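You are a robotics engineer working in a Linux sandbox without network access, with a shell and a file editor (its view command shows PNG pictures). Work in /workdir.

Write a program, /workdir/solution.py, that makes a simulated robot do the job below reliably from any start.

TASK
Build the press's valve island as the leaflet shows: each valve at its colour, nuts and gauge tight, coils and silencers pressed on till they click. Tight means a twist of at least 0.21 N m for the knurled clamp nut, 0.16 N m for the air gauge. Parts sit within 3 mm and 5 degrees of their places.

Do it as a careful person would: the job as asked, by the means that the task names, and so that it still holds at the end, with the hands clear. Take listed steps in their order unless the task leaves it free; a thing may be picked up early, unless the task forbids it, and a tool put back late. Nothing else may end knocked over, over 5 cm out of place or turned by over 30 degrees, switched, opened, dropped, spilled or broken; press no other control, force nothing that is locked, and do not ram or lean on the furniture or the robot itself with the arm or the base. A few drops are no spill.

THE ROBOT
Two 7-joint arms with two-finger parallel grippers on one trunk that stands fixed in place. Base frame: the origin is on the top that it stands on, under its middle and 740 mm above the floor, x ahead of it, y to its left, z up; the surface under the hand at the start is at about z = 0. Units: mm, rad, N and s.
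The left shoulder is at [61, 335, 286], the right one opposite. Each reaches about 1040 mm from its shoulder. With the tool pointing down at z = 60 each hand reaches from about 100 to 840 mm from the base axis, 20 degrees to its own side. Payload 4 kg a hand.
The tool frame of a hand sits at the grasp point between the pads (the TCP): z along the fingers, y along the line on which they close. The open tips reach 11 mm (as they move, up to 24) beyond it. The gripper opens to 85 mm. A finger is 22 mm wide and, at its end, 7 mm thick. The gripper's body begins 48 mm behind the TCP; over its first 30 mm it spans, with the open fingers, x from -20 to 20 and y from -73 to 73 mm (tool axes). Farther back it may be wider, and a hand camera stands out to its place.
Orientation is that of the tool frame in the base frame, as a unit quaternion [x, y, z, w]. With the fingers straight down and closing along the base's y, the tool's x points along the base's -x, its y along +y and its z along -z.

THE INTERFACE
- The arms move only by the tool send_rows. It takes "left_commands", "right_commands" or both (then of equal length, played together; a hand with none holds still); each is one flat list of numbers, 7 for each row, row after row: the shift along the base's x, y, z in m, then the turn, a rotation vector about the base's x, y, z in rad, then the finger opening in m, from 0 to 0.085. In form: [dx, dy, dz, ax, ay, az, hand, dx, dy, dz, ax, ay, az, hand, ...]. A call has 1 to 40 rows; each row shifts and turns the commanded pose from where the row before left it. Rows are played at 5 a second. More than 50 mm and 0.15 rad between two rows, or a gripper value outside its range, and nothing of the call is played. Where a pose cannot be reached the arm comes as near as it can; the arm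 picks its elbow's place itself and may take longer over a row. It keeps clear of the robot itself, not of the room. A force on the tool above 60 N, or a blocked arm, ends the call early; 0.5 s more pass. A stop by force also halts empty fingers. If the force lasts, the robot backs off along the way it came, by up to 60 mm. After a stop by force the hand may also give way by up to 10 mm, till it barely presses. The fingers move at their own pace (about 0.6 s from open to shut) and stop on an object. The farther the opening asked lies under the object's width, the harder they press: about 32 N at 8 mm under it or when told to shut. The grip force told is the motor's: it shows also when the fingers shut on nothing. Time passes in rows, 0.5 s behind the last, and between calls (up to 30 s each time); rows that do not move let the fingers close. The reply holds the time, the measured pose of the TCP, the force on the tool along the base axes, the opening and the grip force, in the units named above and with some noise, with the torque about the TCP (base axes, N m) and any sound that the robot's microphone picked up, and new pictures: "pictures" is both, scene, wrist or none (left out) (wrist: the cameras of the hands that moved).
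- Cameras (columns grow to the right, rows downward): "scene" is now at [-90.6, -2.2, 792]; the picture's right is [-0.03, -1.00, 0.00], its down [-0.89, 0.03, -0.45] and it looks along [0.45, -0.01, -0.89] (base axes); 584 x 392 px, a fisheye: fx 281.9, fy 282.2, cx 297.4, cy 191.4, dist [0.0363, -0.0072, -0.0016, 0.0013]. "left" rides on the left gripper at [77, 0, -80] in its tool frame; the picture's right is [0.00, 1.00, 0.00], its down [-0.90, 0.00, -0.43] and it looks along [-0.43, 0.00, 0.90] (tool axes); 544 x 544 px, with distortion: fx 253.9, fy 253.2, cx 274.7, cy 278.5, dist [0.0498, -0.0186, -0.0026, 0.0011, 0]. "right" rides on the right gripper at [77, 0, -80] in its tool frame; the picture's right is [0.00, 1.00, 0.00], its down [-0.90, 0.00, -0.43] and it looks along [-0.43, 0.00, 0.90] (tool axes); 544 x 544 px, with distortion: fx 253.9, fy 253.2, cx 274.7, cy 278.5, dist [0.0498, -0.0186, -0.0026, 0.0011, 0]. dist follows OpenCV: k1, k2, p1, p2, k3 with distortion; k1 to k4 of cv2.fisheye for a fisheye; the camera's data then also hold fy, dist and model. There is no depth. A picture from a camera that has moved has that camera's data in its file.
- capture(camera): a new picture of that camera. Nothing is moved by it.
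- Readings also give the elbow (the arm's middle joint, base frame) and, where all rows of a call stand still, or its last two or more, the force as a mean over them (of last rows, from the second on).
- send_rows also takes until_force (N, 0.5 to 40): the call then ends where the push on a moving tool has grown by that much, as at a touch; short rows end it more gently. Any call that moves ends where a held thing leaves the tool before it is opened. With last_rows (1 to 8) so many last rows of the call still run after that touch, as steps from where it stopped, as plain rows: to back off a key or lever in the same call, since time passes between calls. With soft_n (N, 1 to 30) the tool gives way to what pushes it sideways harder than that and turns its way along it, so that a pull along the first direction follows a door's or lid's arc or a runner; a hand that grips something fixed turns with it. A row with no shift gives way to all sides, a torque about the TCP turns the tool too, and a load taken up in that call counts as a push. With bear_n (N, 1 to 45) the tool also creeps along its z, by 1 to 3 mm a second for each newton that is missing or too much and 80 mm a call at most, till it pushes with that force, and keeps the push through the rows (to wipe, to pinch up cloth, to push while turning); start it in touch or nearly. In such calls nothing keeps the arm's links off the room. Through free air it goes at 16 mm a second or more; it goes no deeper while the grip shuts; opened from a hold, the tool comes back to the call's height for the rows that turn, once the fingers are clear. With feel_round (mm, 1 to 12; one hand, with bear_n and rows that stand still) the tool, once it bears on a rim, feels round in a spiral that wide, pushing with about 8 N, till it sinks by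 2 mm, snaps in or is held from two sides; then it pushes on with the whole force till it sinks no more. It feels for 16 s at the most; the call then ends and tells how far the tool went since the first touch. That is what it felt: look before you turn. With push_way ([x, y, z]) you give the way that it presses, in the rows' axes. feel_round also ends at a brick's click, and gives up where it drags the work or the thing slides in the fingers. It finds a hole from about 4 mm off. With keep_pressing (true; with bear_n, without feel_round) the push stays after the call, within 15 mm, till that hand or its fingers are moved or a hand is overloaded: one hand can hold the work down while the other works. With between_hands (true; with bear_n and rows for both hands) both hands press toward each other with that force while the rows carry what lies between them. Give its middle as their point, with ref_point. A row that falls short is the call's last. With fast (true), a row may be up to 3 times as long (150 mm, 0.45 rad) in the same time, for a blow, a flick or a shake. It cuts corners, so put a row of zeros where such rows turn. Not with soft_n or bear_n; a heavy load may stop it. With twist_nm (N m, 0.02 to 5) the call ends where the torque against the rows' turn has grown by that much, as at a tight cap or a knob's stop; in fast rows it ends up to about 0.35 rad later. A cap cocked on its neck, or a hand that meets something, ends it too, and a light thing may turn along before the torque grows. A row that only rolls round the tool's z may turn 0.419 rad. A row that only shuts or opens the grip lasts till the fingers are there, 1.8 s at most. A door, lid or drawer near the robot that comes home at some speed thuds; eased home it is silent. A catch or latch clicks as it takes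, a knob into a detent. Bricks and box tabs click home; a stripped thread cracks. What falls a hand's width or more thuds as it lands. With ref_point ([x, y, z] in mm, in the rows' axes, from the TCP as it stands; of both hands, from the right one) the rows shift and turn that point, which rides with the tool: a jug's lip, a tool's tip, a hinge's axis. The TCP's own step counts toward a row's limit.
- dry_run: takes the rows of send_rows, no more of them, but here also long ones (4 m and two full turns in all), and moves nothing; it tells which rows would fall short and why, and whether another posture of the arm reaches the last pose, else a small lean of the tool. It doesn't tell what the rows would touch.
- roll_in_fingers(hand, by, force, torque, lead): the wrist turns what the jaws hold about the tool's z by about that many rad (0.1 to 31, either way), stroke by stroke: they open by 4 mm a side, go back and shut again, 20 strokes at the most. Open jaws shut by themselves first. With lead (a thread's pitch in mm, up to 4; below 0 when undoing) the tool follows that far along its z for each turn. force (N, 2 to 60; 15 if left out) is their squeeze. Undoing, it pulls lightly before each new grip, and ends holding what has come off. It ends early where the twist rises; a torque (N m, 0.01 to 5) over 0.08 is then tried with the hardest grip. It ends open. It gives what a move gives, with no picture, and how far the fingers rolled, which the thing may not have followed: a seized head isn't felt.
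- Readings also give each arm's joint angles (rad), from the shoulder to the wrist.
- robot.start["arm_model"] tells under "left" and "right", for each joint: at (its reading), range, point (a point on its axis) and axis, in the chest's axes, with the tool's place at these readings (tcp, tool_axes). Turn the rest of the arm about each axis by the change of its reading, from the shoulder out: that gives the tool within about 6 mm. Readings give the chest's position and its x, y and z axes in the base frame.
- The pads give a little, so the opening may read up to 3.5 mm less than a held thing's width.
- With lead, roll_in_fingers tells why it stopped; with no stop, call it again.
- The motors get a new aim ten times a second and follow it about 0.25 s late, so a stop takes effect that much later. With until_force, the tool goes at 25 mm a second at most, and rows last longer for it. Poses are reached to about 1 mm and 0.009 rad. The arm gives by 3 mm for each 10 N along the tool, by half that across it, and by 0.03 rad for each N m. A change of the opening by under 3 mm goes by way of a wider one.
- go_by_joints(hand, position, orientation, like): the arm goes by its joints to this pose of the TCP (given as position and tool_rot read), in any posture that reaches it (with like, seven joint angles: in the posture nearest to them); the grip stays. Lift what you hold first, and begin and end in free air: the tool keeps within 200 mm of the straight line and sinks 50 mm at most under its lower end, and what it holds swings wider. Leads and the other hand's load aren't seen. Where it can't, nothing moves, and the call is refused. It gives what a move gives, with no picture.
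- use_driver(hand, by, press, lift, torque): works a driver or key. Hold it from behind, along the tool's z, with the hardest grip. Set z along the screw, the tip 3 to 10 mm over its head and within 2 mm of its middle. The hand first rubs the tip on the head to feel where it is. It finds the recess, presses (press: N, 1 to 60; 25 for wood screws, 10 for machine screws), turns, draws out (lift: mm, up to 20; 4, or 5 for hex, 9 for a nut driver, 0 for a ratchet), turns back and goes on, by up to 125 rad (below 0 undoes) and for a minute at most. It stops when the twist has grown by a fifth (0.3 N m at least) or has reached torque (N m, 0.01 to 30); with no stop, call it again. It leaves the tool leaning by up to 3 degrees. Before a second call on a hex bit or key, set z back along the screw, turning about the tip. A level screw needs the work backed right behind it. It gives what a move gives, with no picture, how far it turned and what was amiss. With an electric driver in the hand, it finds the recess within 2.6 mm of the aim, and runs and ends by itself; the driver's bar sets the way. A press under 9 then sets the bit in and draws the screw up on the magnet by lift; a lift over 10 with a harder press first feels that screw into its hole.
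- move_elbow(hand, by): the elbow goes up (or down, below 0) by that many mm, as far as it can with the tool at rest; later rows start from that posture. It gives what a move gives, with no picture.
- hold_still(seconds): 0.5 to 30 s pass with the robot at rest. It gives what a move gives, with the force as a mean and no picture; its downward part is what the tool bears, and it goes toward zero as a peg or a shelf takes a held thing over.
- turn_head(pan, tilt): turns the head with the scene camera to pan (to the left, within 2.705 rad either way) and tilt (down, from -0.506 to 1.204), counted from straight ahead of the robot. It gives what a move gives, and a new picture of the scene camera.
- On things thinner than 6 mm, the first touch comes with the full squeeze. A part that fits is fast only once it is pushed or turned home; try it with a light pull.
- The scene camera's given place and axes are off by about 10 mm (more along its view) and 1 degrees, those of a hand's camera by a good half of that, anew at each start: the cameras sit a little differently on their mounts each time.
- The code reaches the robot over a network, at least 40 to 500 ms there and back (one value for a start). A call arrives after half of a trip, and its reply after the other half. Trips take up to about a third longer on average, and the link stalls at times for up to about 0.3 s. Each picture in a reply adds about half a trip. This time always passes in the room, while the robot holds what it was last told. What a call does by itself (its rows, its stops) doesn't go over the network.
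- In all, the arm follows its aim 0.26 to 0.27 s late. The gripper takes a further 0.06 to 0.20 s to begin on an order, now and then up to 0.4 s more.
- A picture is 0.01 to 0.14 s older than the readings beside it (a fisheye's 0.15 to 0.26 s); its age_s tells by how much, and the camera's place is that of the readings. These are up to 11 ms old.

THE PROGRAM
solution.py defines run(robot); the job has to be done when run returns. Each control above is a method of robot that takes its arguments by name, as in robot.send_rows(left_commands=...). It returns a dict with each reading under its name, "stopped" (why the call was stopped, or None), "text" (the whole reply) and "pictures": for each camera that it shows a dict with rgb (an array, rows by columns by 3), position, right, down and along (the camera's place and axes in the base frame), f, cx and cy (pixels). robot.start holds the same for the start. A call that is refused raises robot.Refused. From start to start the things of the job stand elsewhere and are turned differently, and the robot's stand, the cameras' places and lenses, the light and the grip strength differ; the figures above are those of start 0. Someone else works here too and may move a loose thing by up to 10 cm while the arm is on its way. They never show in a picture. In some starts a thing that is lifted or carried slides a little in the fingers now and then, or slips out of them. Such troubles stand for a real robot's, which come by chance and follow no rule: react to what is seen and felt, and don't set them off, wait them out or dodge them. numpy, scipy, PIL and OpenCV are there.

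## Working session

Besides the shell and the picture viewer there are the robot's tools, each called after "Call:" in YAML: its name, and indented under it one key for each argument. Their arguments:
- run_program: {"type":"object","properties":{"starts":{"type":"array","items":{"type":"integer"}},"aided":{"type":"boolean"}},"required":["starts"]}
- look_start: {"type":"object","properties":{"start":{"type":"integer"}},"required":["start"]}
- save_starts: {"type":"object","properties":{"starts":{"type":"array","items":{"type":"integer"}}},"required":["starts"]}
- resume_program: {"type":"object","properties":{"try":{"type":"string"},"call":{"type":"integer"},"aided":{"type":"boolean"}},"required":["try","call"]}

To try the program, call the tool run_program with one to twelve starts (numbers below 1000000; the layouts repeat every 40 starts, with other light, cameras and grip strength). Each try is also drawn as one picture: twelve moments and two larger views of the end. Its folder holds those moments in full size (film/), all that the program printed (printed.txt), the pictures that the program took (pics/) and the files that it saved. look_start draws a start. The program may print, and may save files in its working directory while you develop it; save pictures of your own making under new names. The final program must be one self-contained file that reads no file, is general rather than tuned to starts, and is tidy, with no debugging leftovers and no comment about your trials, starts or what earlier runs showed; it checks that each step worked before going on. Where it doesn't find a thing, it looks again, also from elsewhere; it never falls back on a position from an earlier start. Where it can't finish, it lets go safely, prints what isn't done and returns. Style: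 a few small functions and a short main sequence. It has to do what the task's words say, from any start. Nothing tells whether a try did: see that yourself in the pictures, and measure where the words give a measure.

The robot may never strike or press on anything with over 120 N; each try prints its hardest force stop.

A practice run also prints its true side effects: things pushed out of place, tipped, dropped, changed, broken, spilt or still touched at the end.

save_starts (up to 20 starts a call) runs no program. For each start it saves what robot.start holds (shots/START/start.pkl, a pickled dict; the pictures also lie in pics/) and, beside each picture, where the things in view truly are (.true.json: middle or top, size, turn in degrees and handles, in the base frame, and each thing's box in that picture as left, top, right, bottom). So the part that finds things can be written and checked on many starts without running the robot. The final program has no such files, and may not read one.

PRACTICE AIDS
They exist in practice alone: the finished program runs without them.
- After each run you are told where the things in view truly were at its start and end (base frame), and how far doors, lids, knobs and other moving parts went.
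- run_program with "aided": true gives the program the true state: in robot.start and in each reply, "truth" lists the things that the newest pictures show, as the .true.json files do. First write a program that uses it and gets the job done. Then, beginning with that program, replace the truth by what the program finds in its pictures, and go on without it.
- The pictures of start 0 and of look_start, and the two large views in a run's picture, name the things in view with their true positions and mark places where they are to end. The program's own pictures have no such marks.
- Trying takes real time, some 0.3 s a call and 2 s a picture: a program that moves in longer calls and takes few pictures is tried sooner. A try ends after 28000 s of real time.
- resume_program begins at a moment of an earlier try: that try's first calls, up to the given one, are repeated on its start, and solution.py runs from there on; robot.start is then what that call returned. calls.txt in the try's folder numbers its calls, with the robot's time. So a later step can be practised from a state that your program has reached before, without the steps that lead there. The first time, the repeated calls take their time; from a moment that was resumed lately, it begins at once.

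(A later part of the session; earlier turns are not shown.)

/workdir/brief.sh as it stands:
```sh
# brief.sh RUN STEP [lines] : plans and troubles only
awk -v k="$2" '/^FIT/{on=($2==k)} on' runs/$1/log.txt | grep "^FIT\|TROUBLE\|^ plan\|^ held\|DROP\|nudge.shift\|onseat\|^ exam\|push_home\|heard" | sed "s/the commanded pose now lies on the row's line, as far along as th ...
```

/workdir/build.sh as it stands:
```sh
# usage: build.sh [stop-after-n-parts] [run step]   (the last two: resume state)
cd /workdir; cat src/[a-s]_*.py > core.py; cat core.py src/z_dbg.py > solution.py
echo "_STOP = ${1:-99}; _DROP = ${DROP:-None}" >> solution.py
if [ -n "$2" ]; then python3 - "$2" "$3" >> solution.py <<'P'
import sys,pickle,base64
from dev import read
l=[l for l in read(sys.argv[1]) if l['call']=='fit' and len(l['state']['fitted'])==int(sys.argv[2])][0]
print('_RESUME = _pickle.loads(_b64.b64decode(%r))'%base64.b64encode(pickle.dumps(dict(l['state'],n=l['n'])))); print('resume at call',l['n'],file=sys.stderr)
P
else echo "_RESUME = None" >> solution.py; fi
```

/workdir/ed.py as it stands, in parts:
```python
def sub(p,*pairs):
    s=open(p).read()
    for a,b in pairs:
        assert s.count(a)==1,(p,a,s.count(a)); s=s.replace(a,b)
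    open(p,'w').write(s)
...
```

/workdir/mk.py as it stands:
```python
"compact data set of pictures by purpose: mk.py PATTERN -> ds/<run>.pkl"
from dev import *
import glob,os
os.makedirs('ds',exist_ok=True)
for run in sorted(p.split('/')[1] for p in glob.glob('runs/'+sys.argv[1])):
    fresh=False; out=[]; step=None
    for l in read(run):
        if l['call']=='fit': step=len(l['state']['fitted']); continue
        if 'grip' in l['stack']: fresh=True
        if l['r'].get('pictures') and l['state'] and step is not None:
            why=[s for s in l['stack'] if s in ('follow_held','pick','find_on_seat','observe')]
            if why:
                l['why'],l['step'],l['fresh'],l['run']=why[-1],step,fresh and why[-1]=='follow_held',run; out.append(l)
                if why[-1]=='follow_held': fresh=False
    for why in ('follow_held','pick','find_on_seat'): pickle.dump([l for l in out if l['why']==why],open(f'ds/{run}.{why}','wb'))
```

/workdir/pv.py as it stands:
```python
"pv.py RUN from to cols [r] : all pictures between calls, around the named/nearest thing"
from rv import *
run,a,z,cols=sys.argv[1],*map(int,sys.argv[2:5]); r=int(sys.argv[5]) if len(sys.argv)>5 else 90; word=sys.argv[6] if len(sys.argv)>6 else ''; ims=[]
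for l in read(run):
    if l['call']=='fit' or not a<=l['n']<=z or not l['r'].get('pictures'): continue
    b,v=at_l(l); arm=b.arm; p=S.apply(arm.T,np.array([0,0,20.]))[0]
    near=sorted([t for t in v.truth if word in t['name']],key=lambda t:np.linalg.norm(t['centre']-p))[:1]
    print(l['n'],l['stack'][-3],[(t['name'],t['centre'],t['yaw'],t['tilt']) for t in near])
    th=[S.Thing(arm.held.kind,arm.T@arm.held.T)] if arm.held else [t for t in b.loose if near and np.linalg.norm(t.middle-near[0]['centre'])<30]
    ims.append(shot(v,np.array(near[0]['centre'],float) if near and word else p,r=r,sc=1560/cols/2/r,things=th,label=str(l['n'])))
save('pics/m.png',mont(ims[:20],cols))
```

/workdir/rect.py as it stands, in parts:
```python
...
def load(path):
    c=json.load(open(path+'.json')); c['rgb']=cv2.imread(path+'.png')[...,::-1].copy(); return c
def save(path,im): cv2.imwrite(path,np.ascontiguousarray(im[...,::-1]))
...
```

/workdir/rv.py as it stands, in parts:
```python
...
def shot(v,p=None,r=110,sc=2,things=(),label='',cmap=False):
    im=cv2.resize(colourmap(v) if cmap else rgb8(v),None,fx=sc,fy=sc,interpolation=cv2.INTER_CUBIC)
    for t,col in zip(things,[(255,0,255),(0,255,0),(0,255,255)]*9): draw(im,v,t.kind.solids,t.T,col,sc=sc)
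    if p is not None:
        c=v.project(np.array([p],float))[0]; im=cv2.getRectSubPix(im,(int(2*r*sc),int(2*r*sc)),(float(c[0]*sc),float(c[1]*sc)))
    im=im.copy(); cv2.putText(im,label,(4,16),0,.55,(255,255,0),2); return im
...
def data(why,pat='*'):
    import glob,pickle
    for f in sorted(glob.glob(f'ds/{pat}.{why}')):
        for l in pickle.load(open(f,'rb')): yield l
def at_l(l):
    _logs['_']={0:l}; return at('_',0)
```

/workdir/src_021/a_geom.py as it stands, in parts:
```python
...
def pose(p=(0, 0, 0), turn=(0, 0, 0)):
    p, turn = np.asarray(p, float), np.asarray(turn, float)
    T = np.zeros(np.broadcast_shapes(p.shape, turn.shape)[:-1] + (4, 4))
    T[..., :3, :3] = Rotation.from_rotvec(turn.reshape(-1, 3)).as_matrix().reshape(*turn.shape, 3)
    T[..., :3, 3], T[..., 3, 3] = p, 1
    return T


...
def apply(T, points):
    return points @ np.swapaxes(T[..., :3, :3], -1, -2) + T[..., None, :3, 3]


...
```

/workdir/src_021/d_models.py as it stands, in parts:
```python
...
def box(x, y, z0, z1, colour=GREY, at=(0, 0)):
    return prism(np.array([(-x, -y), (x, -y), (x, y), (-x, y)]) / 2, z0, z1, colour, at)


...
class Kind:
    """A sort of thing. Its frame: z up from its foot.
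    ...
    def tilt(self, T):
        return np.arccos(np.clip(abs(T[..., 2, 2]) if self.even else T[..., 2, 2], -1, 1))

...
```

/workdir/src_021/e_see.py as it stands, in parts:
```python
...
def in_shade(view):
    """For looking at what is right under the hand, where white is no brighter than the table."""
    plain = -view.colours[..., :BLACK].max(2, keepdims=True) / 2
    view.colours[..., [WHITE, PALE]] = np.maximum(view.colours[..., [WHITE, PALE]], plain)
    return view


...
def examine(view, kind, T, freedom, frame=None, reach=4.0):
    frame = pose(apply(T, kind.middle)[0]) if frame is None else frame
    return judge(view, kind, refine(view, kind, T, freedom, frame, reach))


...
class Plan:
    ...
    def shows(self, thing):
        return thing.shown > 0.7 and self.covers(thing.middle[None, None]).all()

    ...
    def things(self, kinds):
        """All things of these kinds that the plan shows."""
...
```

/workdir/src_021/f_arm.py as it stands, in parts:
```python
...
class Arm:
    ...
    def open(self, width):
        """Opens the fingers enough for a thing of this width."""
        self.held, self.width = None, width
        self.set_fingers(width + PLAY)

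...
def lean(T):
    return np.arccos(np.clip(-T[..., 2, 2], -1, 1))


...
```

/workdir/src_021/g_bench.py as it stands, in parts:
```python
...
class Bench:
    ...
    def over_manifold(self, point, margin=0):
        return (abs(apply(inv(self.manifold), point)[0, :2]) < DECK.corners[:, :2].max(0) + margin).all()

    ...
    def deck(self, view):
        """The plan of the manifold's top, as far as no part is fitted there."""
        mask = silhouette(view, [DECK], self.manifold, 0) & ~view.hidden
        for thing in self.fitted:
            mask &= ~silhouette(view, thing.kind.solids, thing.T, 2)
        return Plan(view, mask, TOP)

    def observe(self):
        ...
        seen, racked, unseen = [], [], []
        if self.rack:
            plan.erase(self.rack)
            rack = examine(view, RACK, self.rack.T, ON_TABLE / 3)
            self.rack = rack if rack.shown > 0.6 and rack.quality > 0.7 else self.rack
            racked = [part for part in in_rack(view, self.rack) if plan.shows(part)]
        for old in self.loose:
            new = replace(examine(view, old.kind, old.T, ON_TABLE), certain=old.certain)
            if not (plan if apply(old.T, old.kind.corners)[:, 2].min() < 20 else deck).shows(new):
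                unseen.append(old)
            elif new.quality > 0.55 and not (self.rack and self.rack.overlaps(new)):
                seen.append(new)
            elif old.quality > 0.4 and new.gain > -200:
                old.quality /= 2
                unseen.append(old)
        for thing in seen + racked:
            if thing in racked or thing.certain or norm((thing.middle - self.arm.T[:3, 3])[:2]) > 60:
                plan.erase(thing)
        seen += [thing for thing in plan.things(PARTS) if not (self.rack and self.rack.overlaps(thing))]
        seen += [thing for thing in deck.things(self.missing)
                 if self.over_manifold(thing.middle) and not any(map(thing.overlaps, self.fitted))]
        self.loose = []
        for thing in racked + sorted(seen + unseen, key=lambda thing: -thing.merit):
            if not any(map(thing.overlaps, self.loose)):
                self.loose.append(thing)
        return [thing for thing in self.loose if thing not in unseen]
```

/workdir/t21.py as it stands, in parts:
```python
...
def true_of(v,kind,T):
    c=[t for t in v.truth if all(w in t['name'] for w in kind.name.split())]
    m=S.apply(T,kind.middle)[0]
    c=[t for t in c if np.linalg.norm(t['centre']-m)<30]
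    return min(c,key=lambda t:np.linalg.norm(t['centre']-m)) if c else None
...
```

View /workdir/pics/m.png

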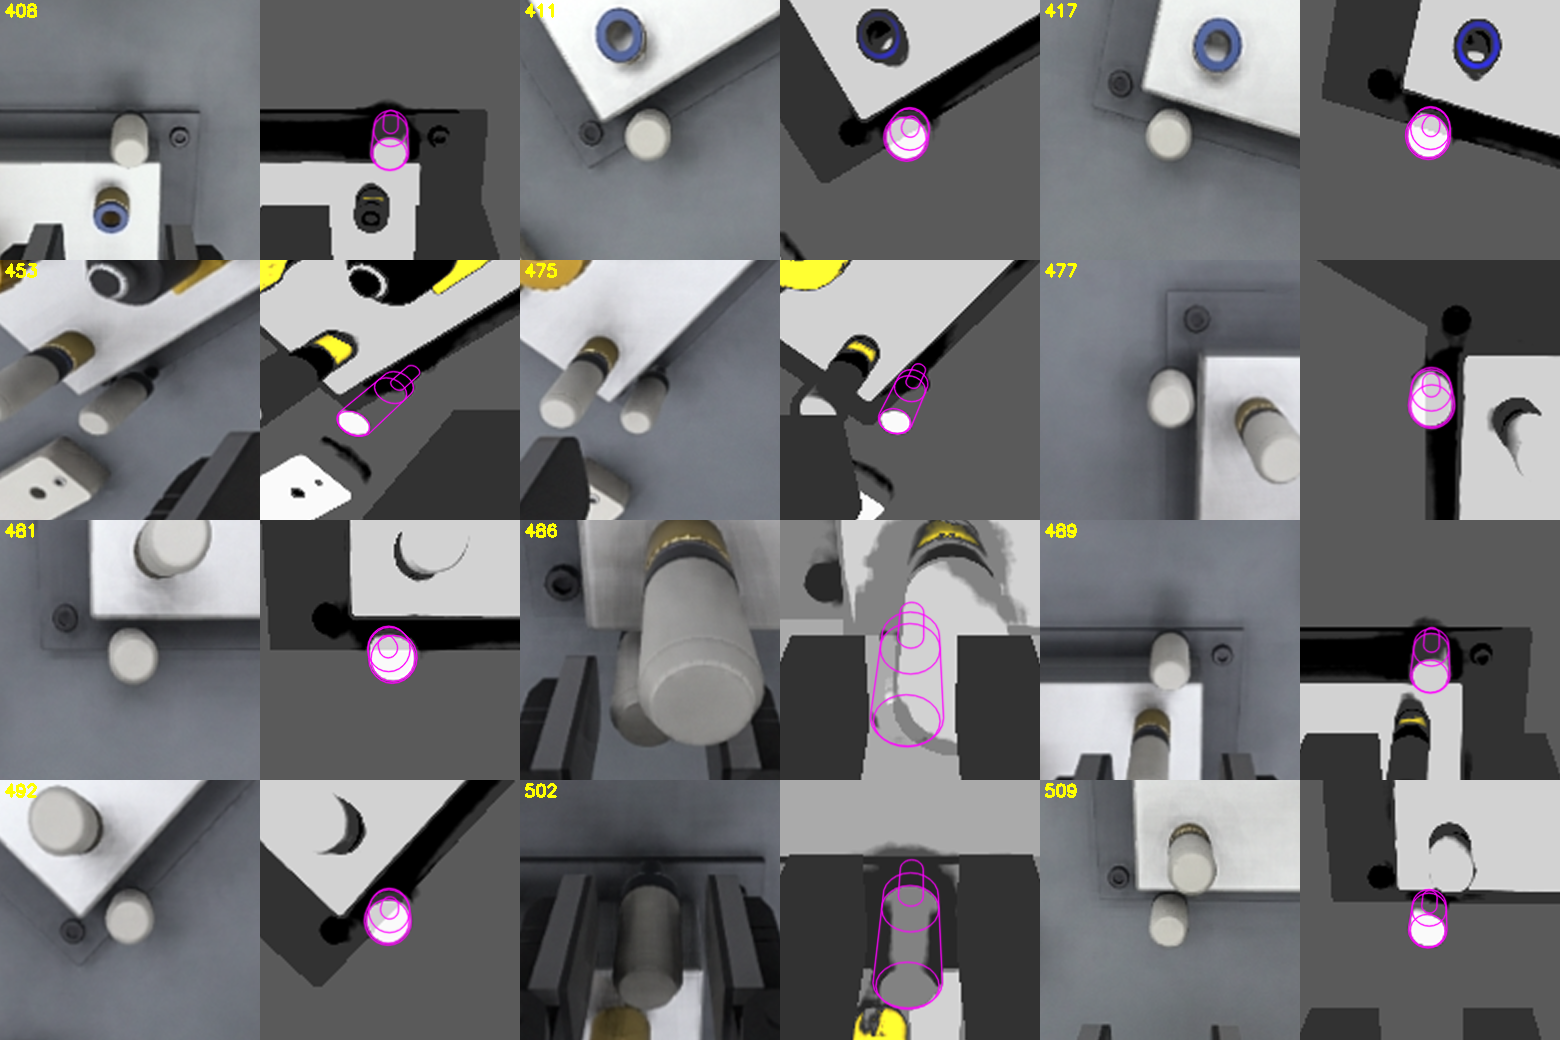

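```bash
cd /workdir && python3 - <<'E'
from ed import *
sub('src/g_bench.py',
("""            if not (plan if apply(old.T, old.kind.corners)[:, 2].min() < 20 else deck).shows(new):
""","""            under = plan if apply(old.T, old.kind.corners)[:, 2].min() < 20 else deck
            if not under.shows(new) and min(new.quality, new.shown) < 0.8:
"""),
("""        seen += [thing for thing in deck.things(self.missing)
                 if self.over_manifold(thing.middle) and not any(map(thing.overlaps, self.fitted))]
""","""        seen += [thing for thing in deck.things(self.missing) if thing.quality > 0.65
                 and self.over_manifold(thing.middle) and not any(map(thing.overlaps, self.fitted))]
"""))
E
sh build.sh; sh brief.sh 021_start27 7 40 150; sh brief.sh 021_start26 5 30 150
```

```text
FIT 7 green valve call 213 t 736
 plan green valve (202.9 487.8 0.0 y-54 t0) q0.96 left w 56 (206.8 482.5 35.1 y-54 t-45)
TROUBLE Blocked it has been moved
 plan green valve (203.0 487.1 0.0 y-55 t0) q0.94 right w 56 (206.8 481.7 35.1 y125 t-45)
 held (275.1 29.1 124.6 y-90 t0) q0.93 in hand [-2.9, -0.0, 12.2]
   #245 825s r push_home.shift n11 until=4 (275.6 23.3 85.9 y90 t-45) F[0, 0, 0] g55.9 TOUCH
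   #246 832s r insert.push_home n3 bear_=8 feel_=3 (274.0 21.6 86.2 y90 t-46) F[0, 1, 1] g55.9 gain, or is held from two sides; the commanded pose is 
 held (274.3 28.7 51.8 y-91 t1) q0.95 in hand [-3.0, -0.1, 12.1]
 held (275.0 30.6 124.6 y-90 t0) q0.96 in hand [-2.9, -0.1, 12.2]
   #255 848s r push_home.shift n11 until=4 (275.5 22.8 86.0 y90 t-45) F[0, -1, 0] g55.9 TOUCH
   #256 859s r insert.push_home n3 bear_=8 feel_=3 (275.8 22.8 86.1 y89 t-45) F[-1, -1, 0] g55.9 gain, or is held from two sides; the commanded pose i
 held (275.3 29.5 51.6 y-90 t1) q0.97 in hand [-3.0, -0.2, 12.1]
 held (274.6 29.1 125.8 y-90 t0) q0.97 in hand [-3.1, -0.3, 12.1]
   #263 873s r push_home.shift n11 until=4 (275.6 23.2 85.8 y90 t-45) F[0, 1, 0] g55.9 TOUCH
   #264 880s r insert.push_home n3 bear_=8 feel_=3 (275.8 21.6 85.8 y91 t-46) F[1, 1, 0] g55.9 gain, or is held from two sides; the commanded pose is 
 held (275.5 28.8 51.4 y-89 t2) q0.97 in hand [-3.1, -0.3, 12.1]
TROUBLE Failed it does not go onto its seat
 held (276.7 26.6 125.2 y-89 t1) q0.97 in hand [-3.1, -0.4, 12.2]
 plan green valve (431.7 175.0 0.0 y-120 t0) q0.96 right w 56 (431.7 175.0 33.3 y60 t-0)
 held (275.1 28.9 125.1 y-90 t0) q0.93 in hand [0.3, -0.0, 10.4]
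   #290 945s r push_home.shift n11 until=4 (275.6 29.3 80.2 y90 t-0) F[0, 2, 1] g56.1 TOUCH
 held (275.5 29.6 46.0 y-90 t0) q0.88 in hand [0.3, -0.0, 10.4]
 onseat [0.2, 0.0, 0.3]
FIT 5 blue valve call 162 t 606
 plan blue valve (561.5 342.7 0.0 y-124 t0) q0.88 left w 22 (561.5 342.7 37.8 y146 t-0)
 held (275.1 10.6 125.1 y-90 t0) q0.61 in hand [-0.5, 0.0, 13.8]
   #180 676s l push_home.shift n11 until=4 (275.1 9.9 92.9 y180 t-0) F[-1, 1, 0] g22.0 TOUCH
   #181 686s l insert.push_home n3 bear_=8 feel_=3 (265.6 10.7 92.5 y179 t-0) F[0, -2, 6] g22.0 ['the left tool went since the first touch: [-9.7, 0.5
 held (266.2 10.6 54.9 y-91 t0) q0.61 in hand [-0.5, -0.0, 13.8]
 held (275.1 10.3 124.1 y-90 t0) q0.62 in hand [-0.5, 0.0, 13.8]
   #188 699s l push_home.shift n11 until=4 (275.0 9.8 92.6 y180 t-0) F[-2, 0, 1] g22.0 TOUCH
   #189 710s l insert.push_home n3 bear_=8 feel_=3 (265.8 10.8 92.5 y178 t-0) F[-1, -3, 6] g22.0 ['the left tool went since the first touch: [-9.1, 1.
 held (266.2 10.6 54.9 y-91 t0) q0.63 in hand [-0.5, 0.0, 13.8]
 held (275.4 10.5 124.7 y-90 t0) q0.63 in hand [-0.4, 0.0, 13.8]
   #196 723s l push_home.shift n11 until=4 (274.8 9.2 92.7 y180 t-0) F[-1, 0, 0] g22.0 TOUCH
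   #197 733s l insert.push_home n3 bear_=8 feel_=3 (265.3 9.2 92.4 y178 t-0) F[0, -3, 7] g22.0 ['the left tool went since the first touch: [-9.6, 0.1,
 held (265.7 9.1 54.8 y-92 t0) q0.64 in hand [-0.4, 0.0, 13.8]
TROUBLE Failed it does not go onto its seat
 held (265.1 12.2 121.7 y-92 t0) q0.63 in hand [-0.4, 0.0, 13.8]
 plan blue valve (426.5 35.4 0.0 y-90 t0) q0.83 left w 22 (426.5 35.4 34.8 y180 t-0)
 held (271.2 10.5 123.3 y-90 t8) q0.69 in hand [1.1, -0.0, 13.0]
 held (274.7 10.1 125.1 y-90 t0) q0.73 in hand [1.1, -0.1, 12.9]
   #222 794s l push_home.shift n11 until=4 (274.7 9.8 92.8 y180 t-8) F[-1, 0, 1] g22.0 TOUCH
   #223 799s l insert.push_home n3 bear_=8 feel_=3 (278.1 11.0 84.2 y-180 t-6) F[0, -1, 0] g22.0 gain, or is held from two sides; the commanded pose i
 held (277.7 10.5 47.5 y-90 t2) q0.73 in hand [1.0, -0.1, 12.9]
 onseat [-0.1, 0.3, -1.3]
```

```bash
cd /workdir && python3 pv.py 021_start26 163 226 5 110 "blue valve"
```

```text
167 observe [('blue valve', [560.0, 344.0, 24.0], -124.0, 0)]
170 pick [('blue valve', [560.0, 344.0, 24.0], -124.0, 0)]
175 follow_held [('blue valve', [269.0, 10.0, 149.0], -90.0, 0)]
182 follow_held [('blue valve', [260.0, 11.0, 79.0], -91.0, 0)]
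185 follow_held [('blue valve', [269.0, 10.0, 148.0], -90.0, 1)]
190 follow_held [('blue valve', [260.0, 11.0, 79.0], -92.0, 0)]
193 follow_held [('blue valve', [270.0, 10.0, 149.0], -90.0, 0)]
198 follow_held [('blue valve', [260.0, 9.0, 79.0], -92.0, 0)]
200 follow_held [('blue valve', [260.0, 12.0, 146.0], -92.0, 0)]
207 observe [('blue valve', [424.0, 35.0, 24.0], -90.0, 0)]
209 observe [('blue valve', [424.0, 35.0, 24.0], -90.0, 0)]
211 pick [('blue valve', [424.0, 35.0, 24.0], -90.0, 0)]
216 follow_held [('blue valve', [269.0, 10.0, 149.0], -90.0, 0)]
218 follow_held [('blue valve', [269.0, 10.0, 150.0], -90.0, 8)]
224 follow_held [('blue valve', [273.0, 11.0, 73.0], -90.0, 6)]
```

View /workdir/pics/m.png

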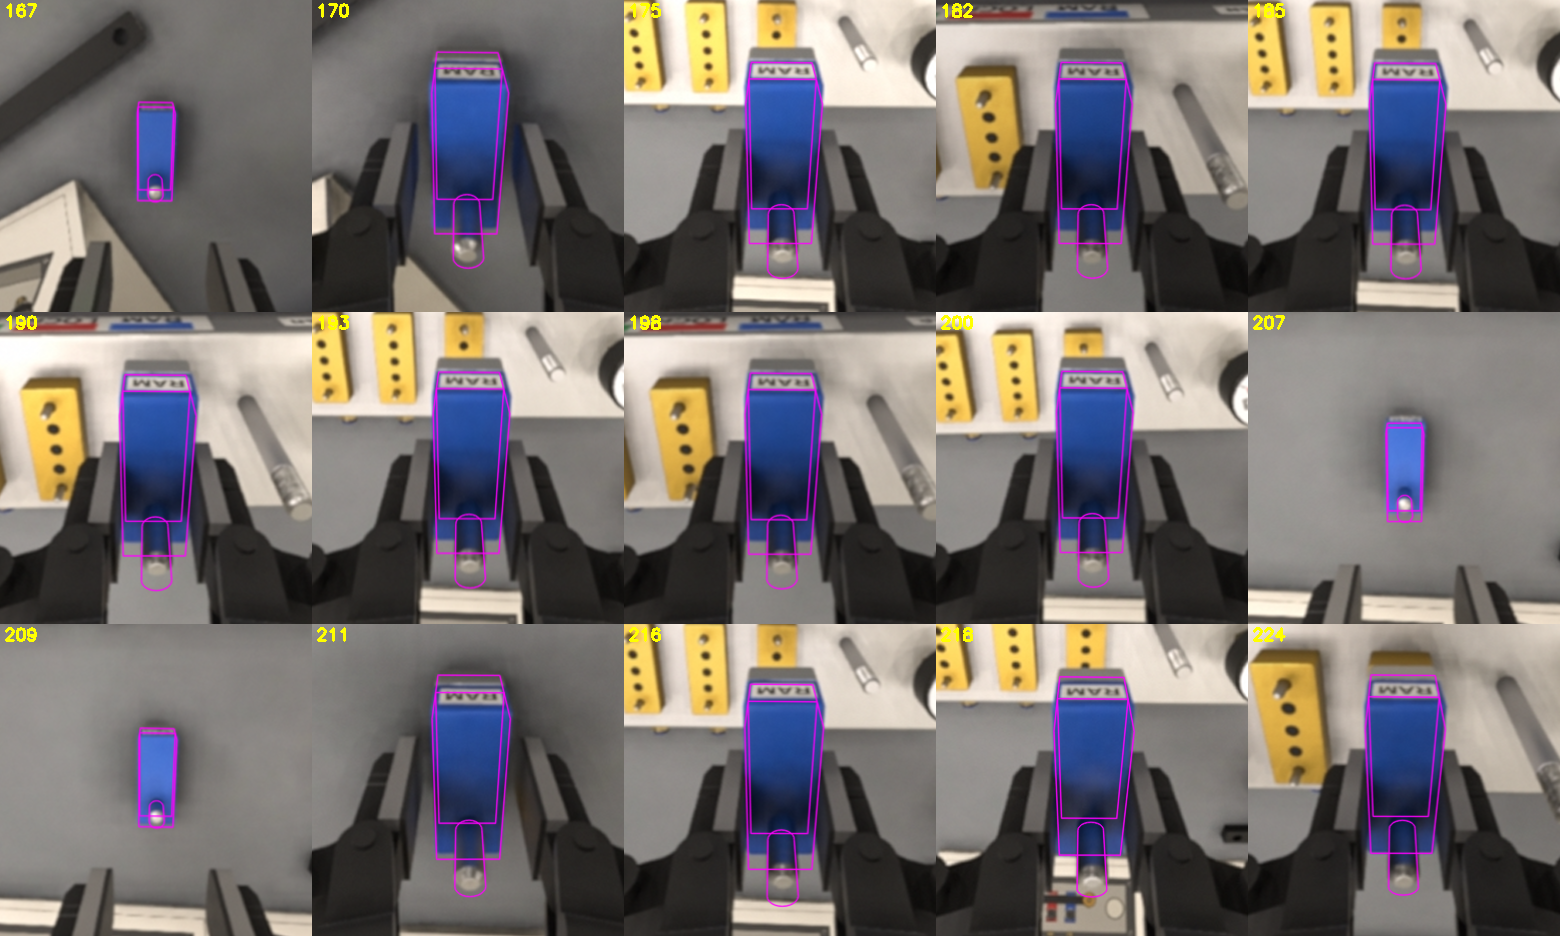

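```bash
cd /workdir && python3 mk.py '021*' && cat > t43.py <<'E'
"pick refinement against truth, by kind and hold; several strategies"
from rv import *
from t21 import true_of
import collections
R=collections.defaultdict(list)
for l in data('pick','0[12][189]*'):
    b,v=at_l(l); a=b.arm
    t=min(b.loose,key=lambda t:np.linalg.norm(t.middle-S.apply(a.T,np.array([0,0,15.]))[0])); k=t.kind
    tr=true_of(v,k,t.T)
    if tr is None or np.linalg.norm(tr['centre']-t.middle)>6 or k.tilt(t.T)>.1: continue
    v=S.in_shade(v); es=[S.examine(v,k,t.T,S.ON_TABLE/f,reach=r) for f,r in ((2,7),(4,4),(6,3))]
    x=a.T[:3,0]*(1,1,0); x/=np.linalg.norm(x)
    e=[(u.middle-tr['centre'])@x for u in [t]+es]
    R[k.name.split()[-1],a.width].append(e+[u.quality for u in es])
    if max(map(abs,e[1:]))>2: print(l['run'],l['n'],k.name,a.width,'lean %.0f'%np.degrees(S.lean(a.T)),np.round(e,1),['%.2f'%u.quality for u in es],['%.0f'%u.gain for u in es])
np.set_printoptions(precision=2)
for k,r in R.items(): r=np.array(r); print(k,len(r),'mean',r.mean(0),'sd',r.std(0)[:4],'max',abs(r).max(0)[:4])
E
python3 t43.py
```

```text
018_start18 217 blue valve 56 lean 30 [-0.1  3.7  3.6  3.6] ['0.89', '0.89', '0.90'] ['1334', '1336', '1347']
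018_start8 211 green valve 22 lean 30 [-0.   2.9  2.9  2.9] ['0.96', '0.97', '0.97'] ['963', '964', '965']
018_start8 227 green valve 56 lean 0 [1.1 2.2 2.2 2.2] ['0.87', '0.87', '0.87'] ['1584', '1582', '1583']
018_start8 245 yellow valve 56 lean 15 [1.4 2.4 2.4 2.4] ['0.99', '0.99', '0.99'] ['1877', '1877', '1878']
019_start27 527 green valve 56 lean 45 [ 0.1 11.7 11.5 11.2] ['0.81', '0.81', '0.81'] ['850', '856', '880']
019_start27 556 green valve 56 lean 15 [0.4 2.4 2.3 2.3] ['0.95', '0.95', '0.95'] ['1757', '1759', '1760']
019_start27 639 yellow valve 56 lean 30 [-0.3  3.6  3.6  3.5] ['0.97', '0.97', '0.95'] ['1993', '1993', '1964']
019_start29 512 clamp nut 28 lean 0 [0.7 2.5 2.4 2.4] ['0.51', '0.52', '0.51'] ['358', '362', '361']
021_start19 179 blue valve 56 lean 15 [0.2 2.3 2.3 2.3] ['0.91', '0.91', '0.91'] ['1524', '1524', '1525']
021_start19 218 red valve 56 lean 15 [0.6 2.9 2.9 2.8] ['0.91', '0.91', '0.91'] ['1680', '1682', '1685']
021_start20 290 clamp nut 28 lean 0 [0.1 4.3 4.2 4.2] ['0.54', '0.54', '0.54'] ['373', '373', '373']
021_start26 170 blue valve 22 lean 0 [-2.  -5.6  0.6  0.6] ['0.73', '0.88', '0.88'] ['1264', '1265', '1263']
021_start26 211 blue valve 22 lean 0 [-2.5 -6.6  0.1  0.1] ['0.72', '0.92', '0.91'] ['1240', '1263', '1262']
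021_start27 220 green valve 56 lean 45 [ 0.1 11.1 10.9 10.5] ['0.73', '0.74', '0.75'] ['792', '804', '837']
021_start29 486 silencer 16 lean 0 [-0.2 -2.6 -2.6 -2.5] ['0.29', '0.29', '0.29'] ['131', '127', '128']
021_start29 502 silencer 16 lean 0 [ 0.6 -2.6 -3.  -3. ] ['0.25', '0.57', '0.57'] ['134', '422', '425']
021_start29 511 silencer 16 lean 0 [-1.2 -3.4 -2.7 -2.2] ['0.41', '0.40', '0.39'] ['206', '200', '187']
('gauge', 40) 30 mean [ 0.09 -0.13 -0.13 -0.13  0.95  0.95  0.95] sd [0.38 0.42 0.42 0.42] max [0.74 0.96 0.96 0.95]
('plate', 56) 196 mean [0.12 0.13 0.13 0.13 0.99 0.99 0.99] sd [0.41 0.43 0.43 0.43] max [1.28 1.93 1.9  1.87]
('valve', 22) 16 mean [-0.6  -0.26  0.55  0.68  0.88  0.9   0.9 ] sd [1.31 2.47 1.11 0.91] max [2.82 6.59 2.88 2.86]
('valve', 56) 121 mean [0.3  1.08 1.08 1.07 0.92 0.92 0.92] sd [0.53 1.52 1.49 1.45] max [ 1.89 11.72 11.5  11.16]
('bar', 18) 30 mean [-0.11 -0.05 -0.05 -0.05  0.72  0.72  0.72] sd [0.33 0.41 0.41 0.4 ] max [1.2  0.92 0.91 0.9 ]
('nut', 28) 63 mean [-0.19  0.15  0.14  0.14  0.96  0.96  0.96] sd [0.47 0.75 0.75 0.74] max [1.21 4.26 4.24 4.17]
('coil', 22) 112 mean [-0.19  0.13  0.13  0.12  0.88  0.88  0.88] sd [0.46 0.44 0.43 0.43] max [1.27 1.43 1.42 1.4 ]
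('silencer', 16) 44 mean [ 0.06 -0.68 -0.67 -0.65  0.61  0.61  0.61] sd [0.39 0.69 0.67 0.62] max [1.16 3.37 3.03 2.98]
('plate', 22) 39 mean [-0.26 -0.14 -0.14 -0.14  0.95  0.95  0.95] sd [0.46 0.55 0.55 0.54] max [0.97 1.38 1.35 1.33]
```

```bash
cd /workdir && cat > t44.py <<'E'
"pick refinement against truth: steady vs moved, also with simulated shifts"
from rv import *
from t21 import true_of
import collections,pickle
from multiprocessing import Pool
def one(l):
    b,v=at_l(l); a=b.arm
    t=min(b.loose,key=lambda t:np.linalg.norm(t.middle-S.apply(a.T,np.array([0,0,15.]))[0])); k=t.kind
    tr=true_of(v,k,t.T)
    if tr is None or np.linalg.norm(tr['centre']-t.middle)>6: return None
    v=S.in_shade(v); x=a.T[:3,0]*(1,1,0); x/=np.linalg.norm(x); out=[]
    for d in (0,(4,-4)[l['n']%2]):
        T=S.pose(x*d)@t.T
        es=[S.examine(v,k,T,f,reach=r) for f,r in ((S.ON_TABLE/60,2),(S.ON_TABLE/2,4),(S.ON_TABLE/2,7))]
        out.append([((u.middle-tr['centre'])@x,u.quality) for u in es])
    return (l['run'],l['n'],k.name.split()[-1],a.width,k.tilt(t.T)>.1,np.degrees(S.lean(a.T)),np.array(out))
if __name__=='__main__':
    R=[r for r in Pool(2).imap(one,data('pick','0[12][189]*')) if r]; pickle.dump(R,open('t44.pkl','wb'))
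E
time python3 t44.py; cat > t45.py <<'E'
import pickle,numpy as np,collections
np.set_printoptions(precision=2,suppress=True,linewidth=200)
R=pickle.load(open('t44.pkl','rb'))
for m in (0,0.05,0.1,0.2):
    G=collections.defaultdict(list)
    for run,n,k,w,lying,lean,o in R:
        i=(o[:,:,1]+[m,0.01,0]).argmax(1); e=o[[0,1],i]
        G[k,w,bool(lying)].append(e.ravel())
        if m==0.1 and (abs(e[0,0])>2.3 or e[0,1]<.45): print(run,n,k,w,lying,round(lean),o[0].ravel())
    print('margin',m)
    for k,g in G.items():
        g=np.array(g); print('  ',k,len(g),'rms %.2f max %.1f | shifted rms %.2f max %.1f'%(np.sqrt((g[:,0]**2).mean()),abs(g[:,0]).max(),np.sqrt((g[:,2]**2).mean()),abs(g[:,2]).max())) if len(g)>10 else 0
E
python3 t45.py
```

```text
margin 0
   ('gauge', 40, False) 30 rms 0.44 max 1.0 | shifted rms 0.44 max 1.0
   ('plate', 56, False) 196 rms 0.45 max 1.9 | shifted rms 0.45 max 1.9
   ('valve', 22, False) 16 rms 1.12 max 2.9 | shifted rms 3.57 max 10.2
   ('valve', 56, False) 121 rms 1.86 max 11.7 | shifted rms 1.86 max 11.7
   ('valve', 56, True) 13 rms 1.86 max 2.8 | shifted rms 1.89 max 3.0
   ('bar', 18, False) 30 rms 0.40 max 0.9 | shifted rms 1.38 max 6.5
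   ('nut', 28, False) 63 rms 0.70 max 4.3 | shifted rms 0.77 max 4.3
   ('coil', 22, False) 112 rms 0.44 max 1.4 | shifted rms 0.46 max 1.5
   ('silencer', 16, False) 44 rms 0.95 max 3.4 | shifted rms 1.35 max 6.0
   ('plate', 22, False) 39 rms 0.58 max 1.4 | shifted rms 0.58 max 1.4
   ('gauge', 40, True) 24 rms 1.72 max 7.6 | shifted rms 2.27 max 7.7
margin 0.05
   ('gauge', 40, False) 30 rms 0.38 max 0.8 | shifted rms 0.44 max 1.0
   ('plate', 56, False) 196 rms 0.42 max 1.9 | shifted rms 0.45 max 1.9
   ('valve', 22, False) 16 rms 1.03 max 2.9 | shifted rms 3.59 max 10.2
   ('valve', 56, False) 121 rms 1.79 max 11.7 | shifted rms 1.86 max 11.7
   ('valve', 56, True) 13 rms 1.89 max 3.3 | shifted rms 2.41 max 5.5
   ('bar', 18, False) 30 rms 0.39 max 1.2 | shifted rms 1.28 max 5.2
   ('nut', 28, False) 63 rms 0.43 max 1.0 | shifted rms 0.76 max 4.1
   ('coil', 22, False) 112 rms 0.43 max 1.4 | shifted rms 0.46 max 1.5
   ('silencer', 16, False) 44 rms 0.88 max 3.4 | shifted rms 1.35 max 6.0
   ('plate', 22, False) 39 rms 0.58 max 1.4 | shifted rms 0.58 max 1.4
   ('gauge', 40, True) 24 rms 1.60 max 7.6 | shifted rms 2.53 max 7.7
018_start1 267 valve 56 True 0 [-2.42  0.9  -2.95  0.82 -2.94  0.82]
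018_start18 217 valve 56 False 30 [0.13 0.59 3.66 0.9  3.67 0.89]
018_start8 211 valve 22 False 30 [0.05 0.7  2.89 0.96 2.9  0.96]
019_start19 96 gauge 40 True 45 [0.04 0.18 1.08 0.18 1.14 0.18]
019_start20 281 valve 56 True 30 [-1.48  0.   -1.11  0.   -1.13  0.  ]
019_start20 396 valve 56 True 30 [-2.7   0.7  -1.11  0.74 -1.11  0.74]
019_start27 527 valve 56 False 45 [ 0.18  0.33 11.73  0.81 11.72  0.81]
019_start27 556 valve 56 False 15 [1.03 0.76 2.34 0.95 2.35 0.95]
019_start27 589 valve 56 True 45 [3.32 0.52 1.29 0.54 1.3  0.54]
019_start27 639 valve 56 False 30 [-0.02  0.63  3.61  0.97  3.6   0.97]
021_start19 179 valve 56 False 15 [1.14 0.82 2.31 0.91 2.31 0.91]
021_start19 218 valve 56 False 15 [1.41 0.63 2.86 0.91 2.86 0.91]
021_start27 220 valve 56 False 45 [ 0.15  0.35 11.05  0.73 11.06  0.73]
021_start29 486 silencer 16 False 0 [-0.26  0.17 -2.65  0.3  -2.62  0.29]
021_start29 502 silencer 16 False 0 [ 0.57  0.32 -3.06  0.57 -2.63  0.25]
021_start29 511 silencer 16 False 0 [-1.19  0.24 -3.46  0.39 -3.37  0.41]
margin 0.1
   ('gauge', 40, False) 30 rms 0.38 max 0.8 | shifted rms 0.44 max 1.0
   ('plate', 56, False) 196 rms 0.42 max 1.9 | shifted rms 0.45 max 1.9
   ('valve', 22, False) 16 rms 1.03 max 2.9 | shifted rms 3.16 max 6.8
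   ('valve', 56, False) 121 rms 1.79 max 11.7 | shifted rms 1.88 max 11.7
   ('valve', 56, True) 13 rms 2.00 max 3.3 | shifted rms 2.41 max 5.5
   ('bar', 18, False) 30 rms 0.35 max 1.2 | shifted rms 1.43 max 5.2
   ('nut', 28, False) 63 rms 0.43 max 1.0 | shifted rms 0.76 max 4.1
   ('coil', 22, False) 112 rms 0.42 max 1.0 | shifted rms 0.46 max 1.5
   ('silencer', 16, False) 44 rms 0.86 max 3.4 | shifted rms 1.33 max 5.1
   ('plate', 22, False) 39 rms 0.52 max 1.1 | shifted rms 0.58 max 1.4
   ('gauge', 40, True) 24 rms 0.45 max 1.0 | shifted rms 1.97 max 4.0
margin 0.2
   ('gauge', 40, False) 30 rms 0.38 max 0.8 | shifted rms 0.44 max 1.0
   ('plate', 56, False) 196 rms 0.42 max 1.9 | shifted rms 0.47 max 2.1
   ('valve', 22, False) 16 rms 1.54 max 2.9 | shifted rms 3.36 max 6.8
   ('valve', 56, False) 121 rms 1.77 max 11.7 | shifted rms 1.88 max 11.7
   ('valve', 56, True) 13 rms 2.00 max 3.3 | shifted rms 2.68 max 5.5
   ('bar', 18, False) 30 rms 0.35 max 1.2 | shifted rms 3.95 max 5.2
   ('nut', 28, False) 63 rms 0.43 max 1.0 | shifted rms 0.91 max 4.8
   ('coil', 22, False) 112 rms 0.42 max 1.0 | shifted rms 0.53 max 2.8
   ('silencer', 16, False) 44 rms 0.59 max 3.1 | shifted rms 2.15 max 5.1
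   ('plate', 22, False) 39 rms 0.52 max 1.1 | shifted rms 0.58 max 1.4
   ('gauge', 40, True) 24 rms 0.45 max 1.0 | shifted rms 2.50 max 4.1
real	3m50.014s
user	6m50.681s
sys	0m21.954s
```

```bash
cd /workdir && cat > t46.py <<'E'
from rv import *
ims=[]
for run,n in [('021_start27',220),('019_start27',639),('018_start18',217)]:
    l=[l for l in data('pick',run) if l['n']==n][0]; b,v=at_l(l); a=b.arm
    t=min(b.loose,key=lambda t:np.linalg.norm(t.middle-S.apply(a.T,np.array([0,0,15.]))[0])); k=t.kind
    v=S.in_shade(v); print((S.inv(t.T)@v.T)[:3,3])
    ims+=[shot(v,t.middle,r=87,sc=3,things=[t],label='%d'%n)]; ims+=[shot(v,t.middle,r=87,sc=3,things=[t],cmap=True)]
save('pics/m.png',mont(ims[::2]+ims[1::2],3))
E
python3 t46.py
```

```text
[111.7  -4.5  31.3]
[131.3   0.3  60.7]
[109.8   0.6  66.3]
```

View /workdir/pics/m.png

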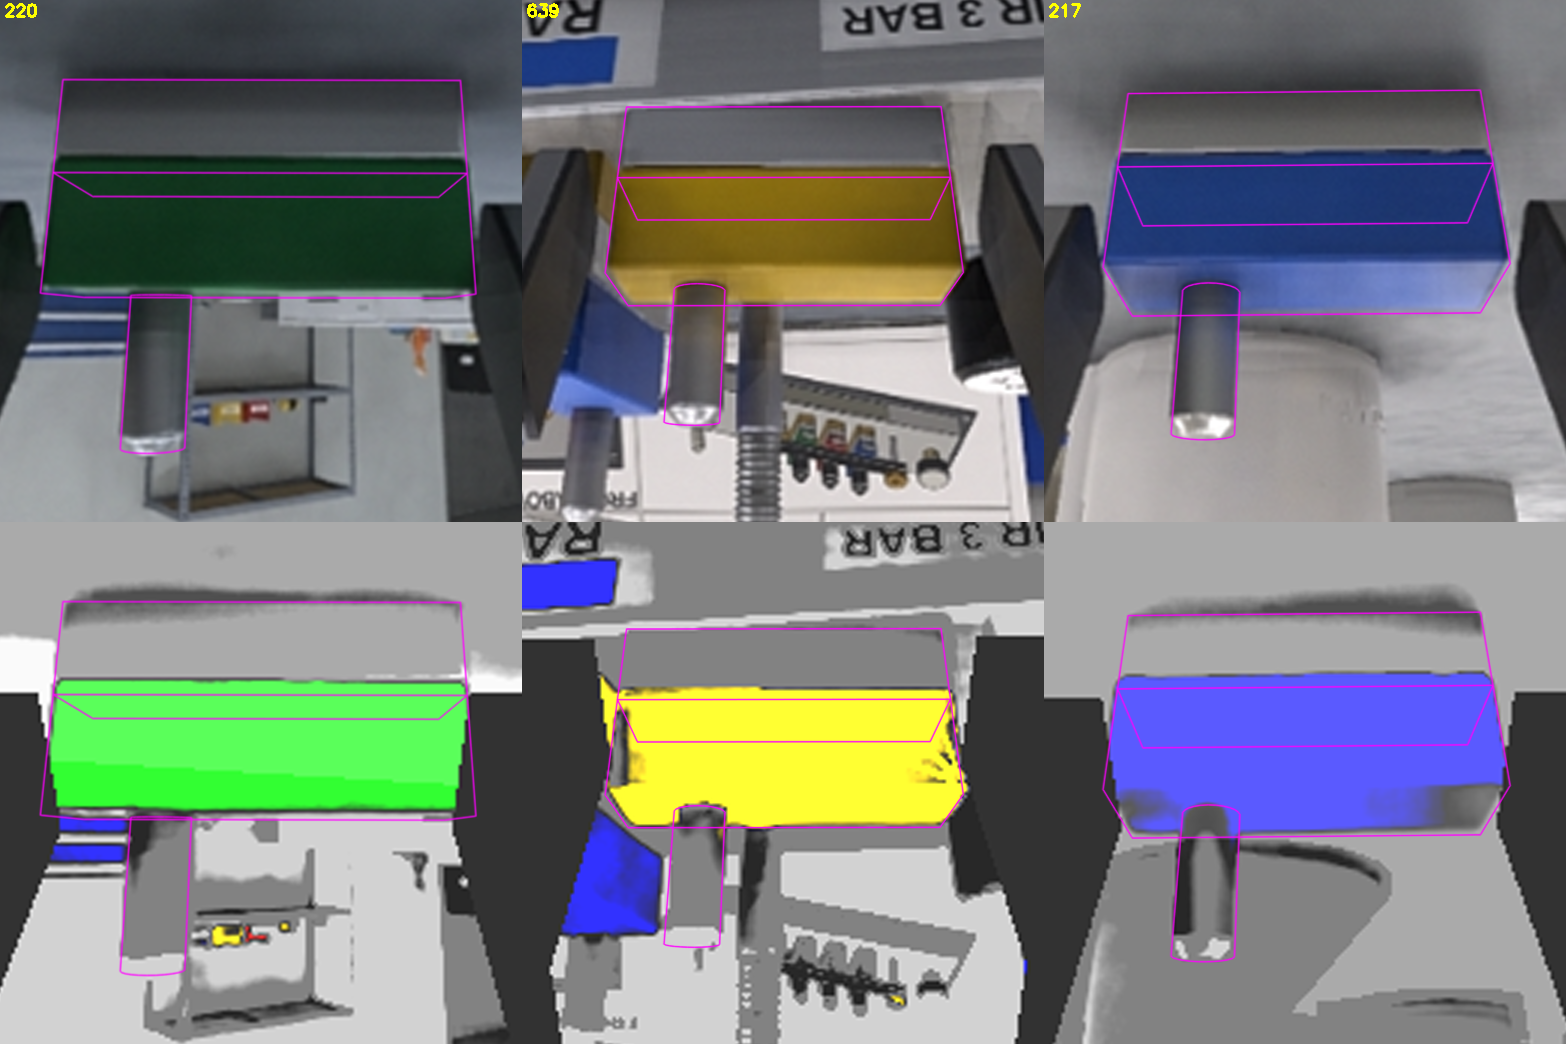

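```bash
cd /workdir && cat t31.py; cat > t47.py <<'E'
from rv import *
from t21 import true_of
import collections
from multiprocessing import Pool
P=[(13,28.4,21.2,55.2),(11,28.4,21.2,55.2),(11,28,21.2,55.2),(10.5,28,21.2,55.2),(10.5,28,22,56),(11,28,21.6,55.6),(10,28,21.6,55.6)]
def mk(k,s,top,w,L): return S.Kind('v',[S.box(w,L,0,s),S.box(w,L,s,top,k.solids[1].colour),k.solids[2]])
def one(l):
    if l['why']=='pick' and not 5<=l['step']<=8: return
    b,v=at_l(l); a=b.arm
    t=min(b.loose,key=lambda t:np.linalg.norm(t.middle-S.apply(a.T,np.array([0,0,15.]))[0])); k=t.kind
    tr=true_of(v,k,t.T)
    if 'valve' not in k.name or tr is None or np.linalg.norm(tr['centre']-t.middle)>6: return None
    v=S.in_shade(v); x=a.T[:3,0]*(1,1,0); x/=np.linalg.norm(x)
    es=[S.examine(v,mk(k,*p),t.T,S.ON_TABLE/2,reach=5) for p in P]
    return (a.width,k.tilt(t.T)>.1,S.lean(a.T)>.1),[((u.middle-tr['centre'])@x,u.quality) for u in es]
if __name__=='__main__':
    G=collections.defaultdict(list)
    for r in Pool(2).imap(one,data('pick','0[12][189]*')):
        if r: G[r[0]].append(r[1])
    np.set_printoptions(precision=2)
    for k,g in G.items():
        g=np.array(g); print(k,len(g),'\n mean',g[:,:,0].mean(0),'\n rms ',np.sqrt((g[:,:,0]**2).mean(0)),'\n q   ',g[:,:,1].mean(0))
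E
python3 t47.py
```

```text
"in-hand check on first looks: t31.py word [show]"
from rv import *
from t21 import true_of
ims=[]; qs=[]
for l in data('follow_held'):
    if l['fresh'] and any(a[3] and sys.argv[1] in a[3][0] for a in l['state']['arms']):
        b,v=at_l(l); a=b.arm; k=a.held.kind; was=a.T@a.held.T; t=true_of(v,k,was); T=S.follow_held(b)
        d=None if t is None else (t['centre']-S.apply(was,k.middle)[0])@a.T[:3,:3]
        e=S.apply(T-was,k.middle)[0]@a.T[:3,:3]; ang=np.degrees(k.apart(T,was)[1]); q=S.judge(v,k,was).quality; qs.append(q)
        odd=t is not None and (np.linalg.norm(d)>2.5 or abs(t['tilt']-np.degrees(k.tilt(was)))>2) or np.linalg.norm(e)>1 or ang>1.5 or q<0.6
        if odd:
            print(l['run'],l['n'],k.name.split()[-1],'w%d l%.0f'%(a.width,np.degrees(S.lean(a.T))),'true',d,t and t['tilt'],'prior tilt %.0f q%.2f'%(np.degrees(k.tilt(was)),q),'est',e,'%.0f q%.2f'%(ang,a.held.quality))
            ims.append(shot(v,S.apply(T,k.middle)[0],r=52,sc=3,things=[S.Thing(k,was),S.Thing(k,T)],label=l['run'][4:]+' %d'%l['n']))
print(len(qs),np.percentile(qs,[0,10,50]).round(2).tolist()); save('pics/m.png',mont(ims[:15],5))
(22, np.False_, np.True_) 6 
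 mean [ 0.7  -0.37 -0.4  -0.69 -1.08 -0.6  -1.17] 
 rms  [1.9  1.32 1.3  1.4  1.71 1.42 1.75] 
 q    [0.89 0.89 0.89 0.88 0.86 0.89 0.87]
(56, np.False_, np.False_) 101 
 mean [ 0.85  0.17  0.02 -0.14 -0.56 -0.06 -0.49] 
 rms  [0.96 0.52 0.47 0.5  0.86 0.49 0.76] 
 q    [0.92 0.91 0.93 0.92 0.76 0.9  0.81]
(56, np.True_, np.True_) 9 
 mean [-0.99 -0.96 -0.82 -0.85 -1.13 -0.97 -1.01] 
 rms  [1.88 1.56 1.34 1.26 1.68 1.54 1.42] 
 q    [0.7  0.84 0.84 0.84 0.85 0.85 0.85]
(56, np.True_, np.False_) 4 
 mean [ 0.39 -0.23 -0.32 -0.49 -0.11 -0.14 -0.52] 
 rms  [2.02 0.83 0.78 0.69 0.57 0.77 0.64] 
 q    [0.84 0.9  0.91 0.9  0.88 0.92 0.84]
(22, np.False_, np.False_) 10 
 mean [ 0.46 -0.08 -0.33 -0.48 -0.71 -0.45 -0.6 ] 
 rms  [0.56 0.44 0.44 0.58 1.01 0.57 0.89] 
 q    [0.9  0.88 0.89 0.88 0.83 0.88 0.85]
(56, np.False_, np.True_) 20 
 mean [ 2.24  0.17  0.09 -0.33 -0.71 -0.03 -1.03] 
 rms  [4.05 0.78 0.76 0.65 0.89 0.68 1.33] 
 q    [0.92 0.91 0.94 0.93 0.83 0.93 0.84]
(22, np.True_, np.True_) 1 
 mean [ 2.86 -1.31  3.49 -0.85 -2.44 -1.91 -1.86] 
 rms  [2.86 1.31 3.49 0.85 2.44 1.91 1.86] 
 q    [0.86 0.92 0.86 0.91 0.91 0.93 0.93]
```

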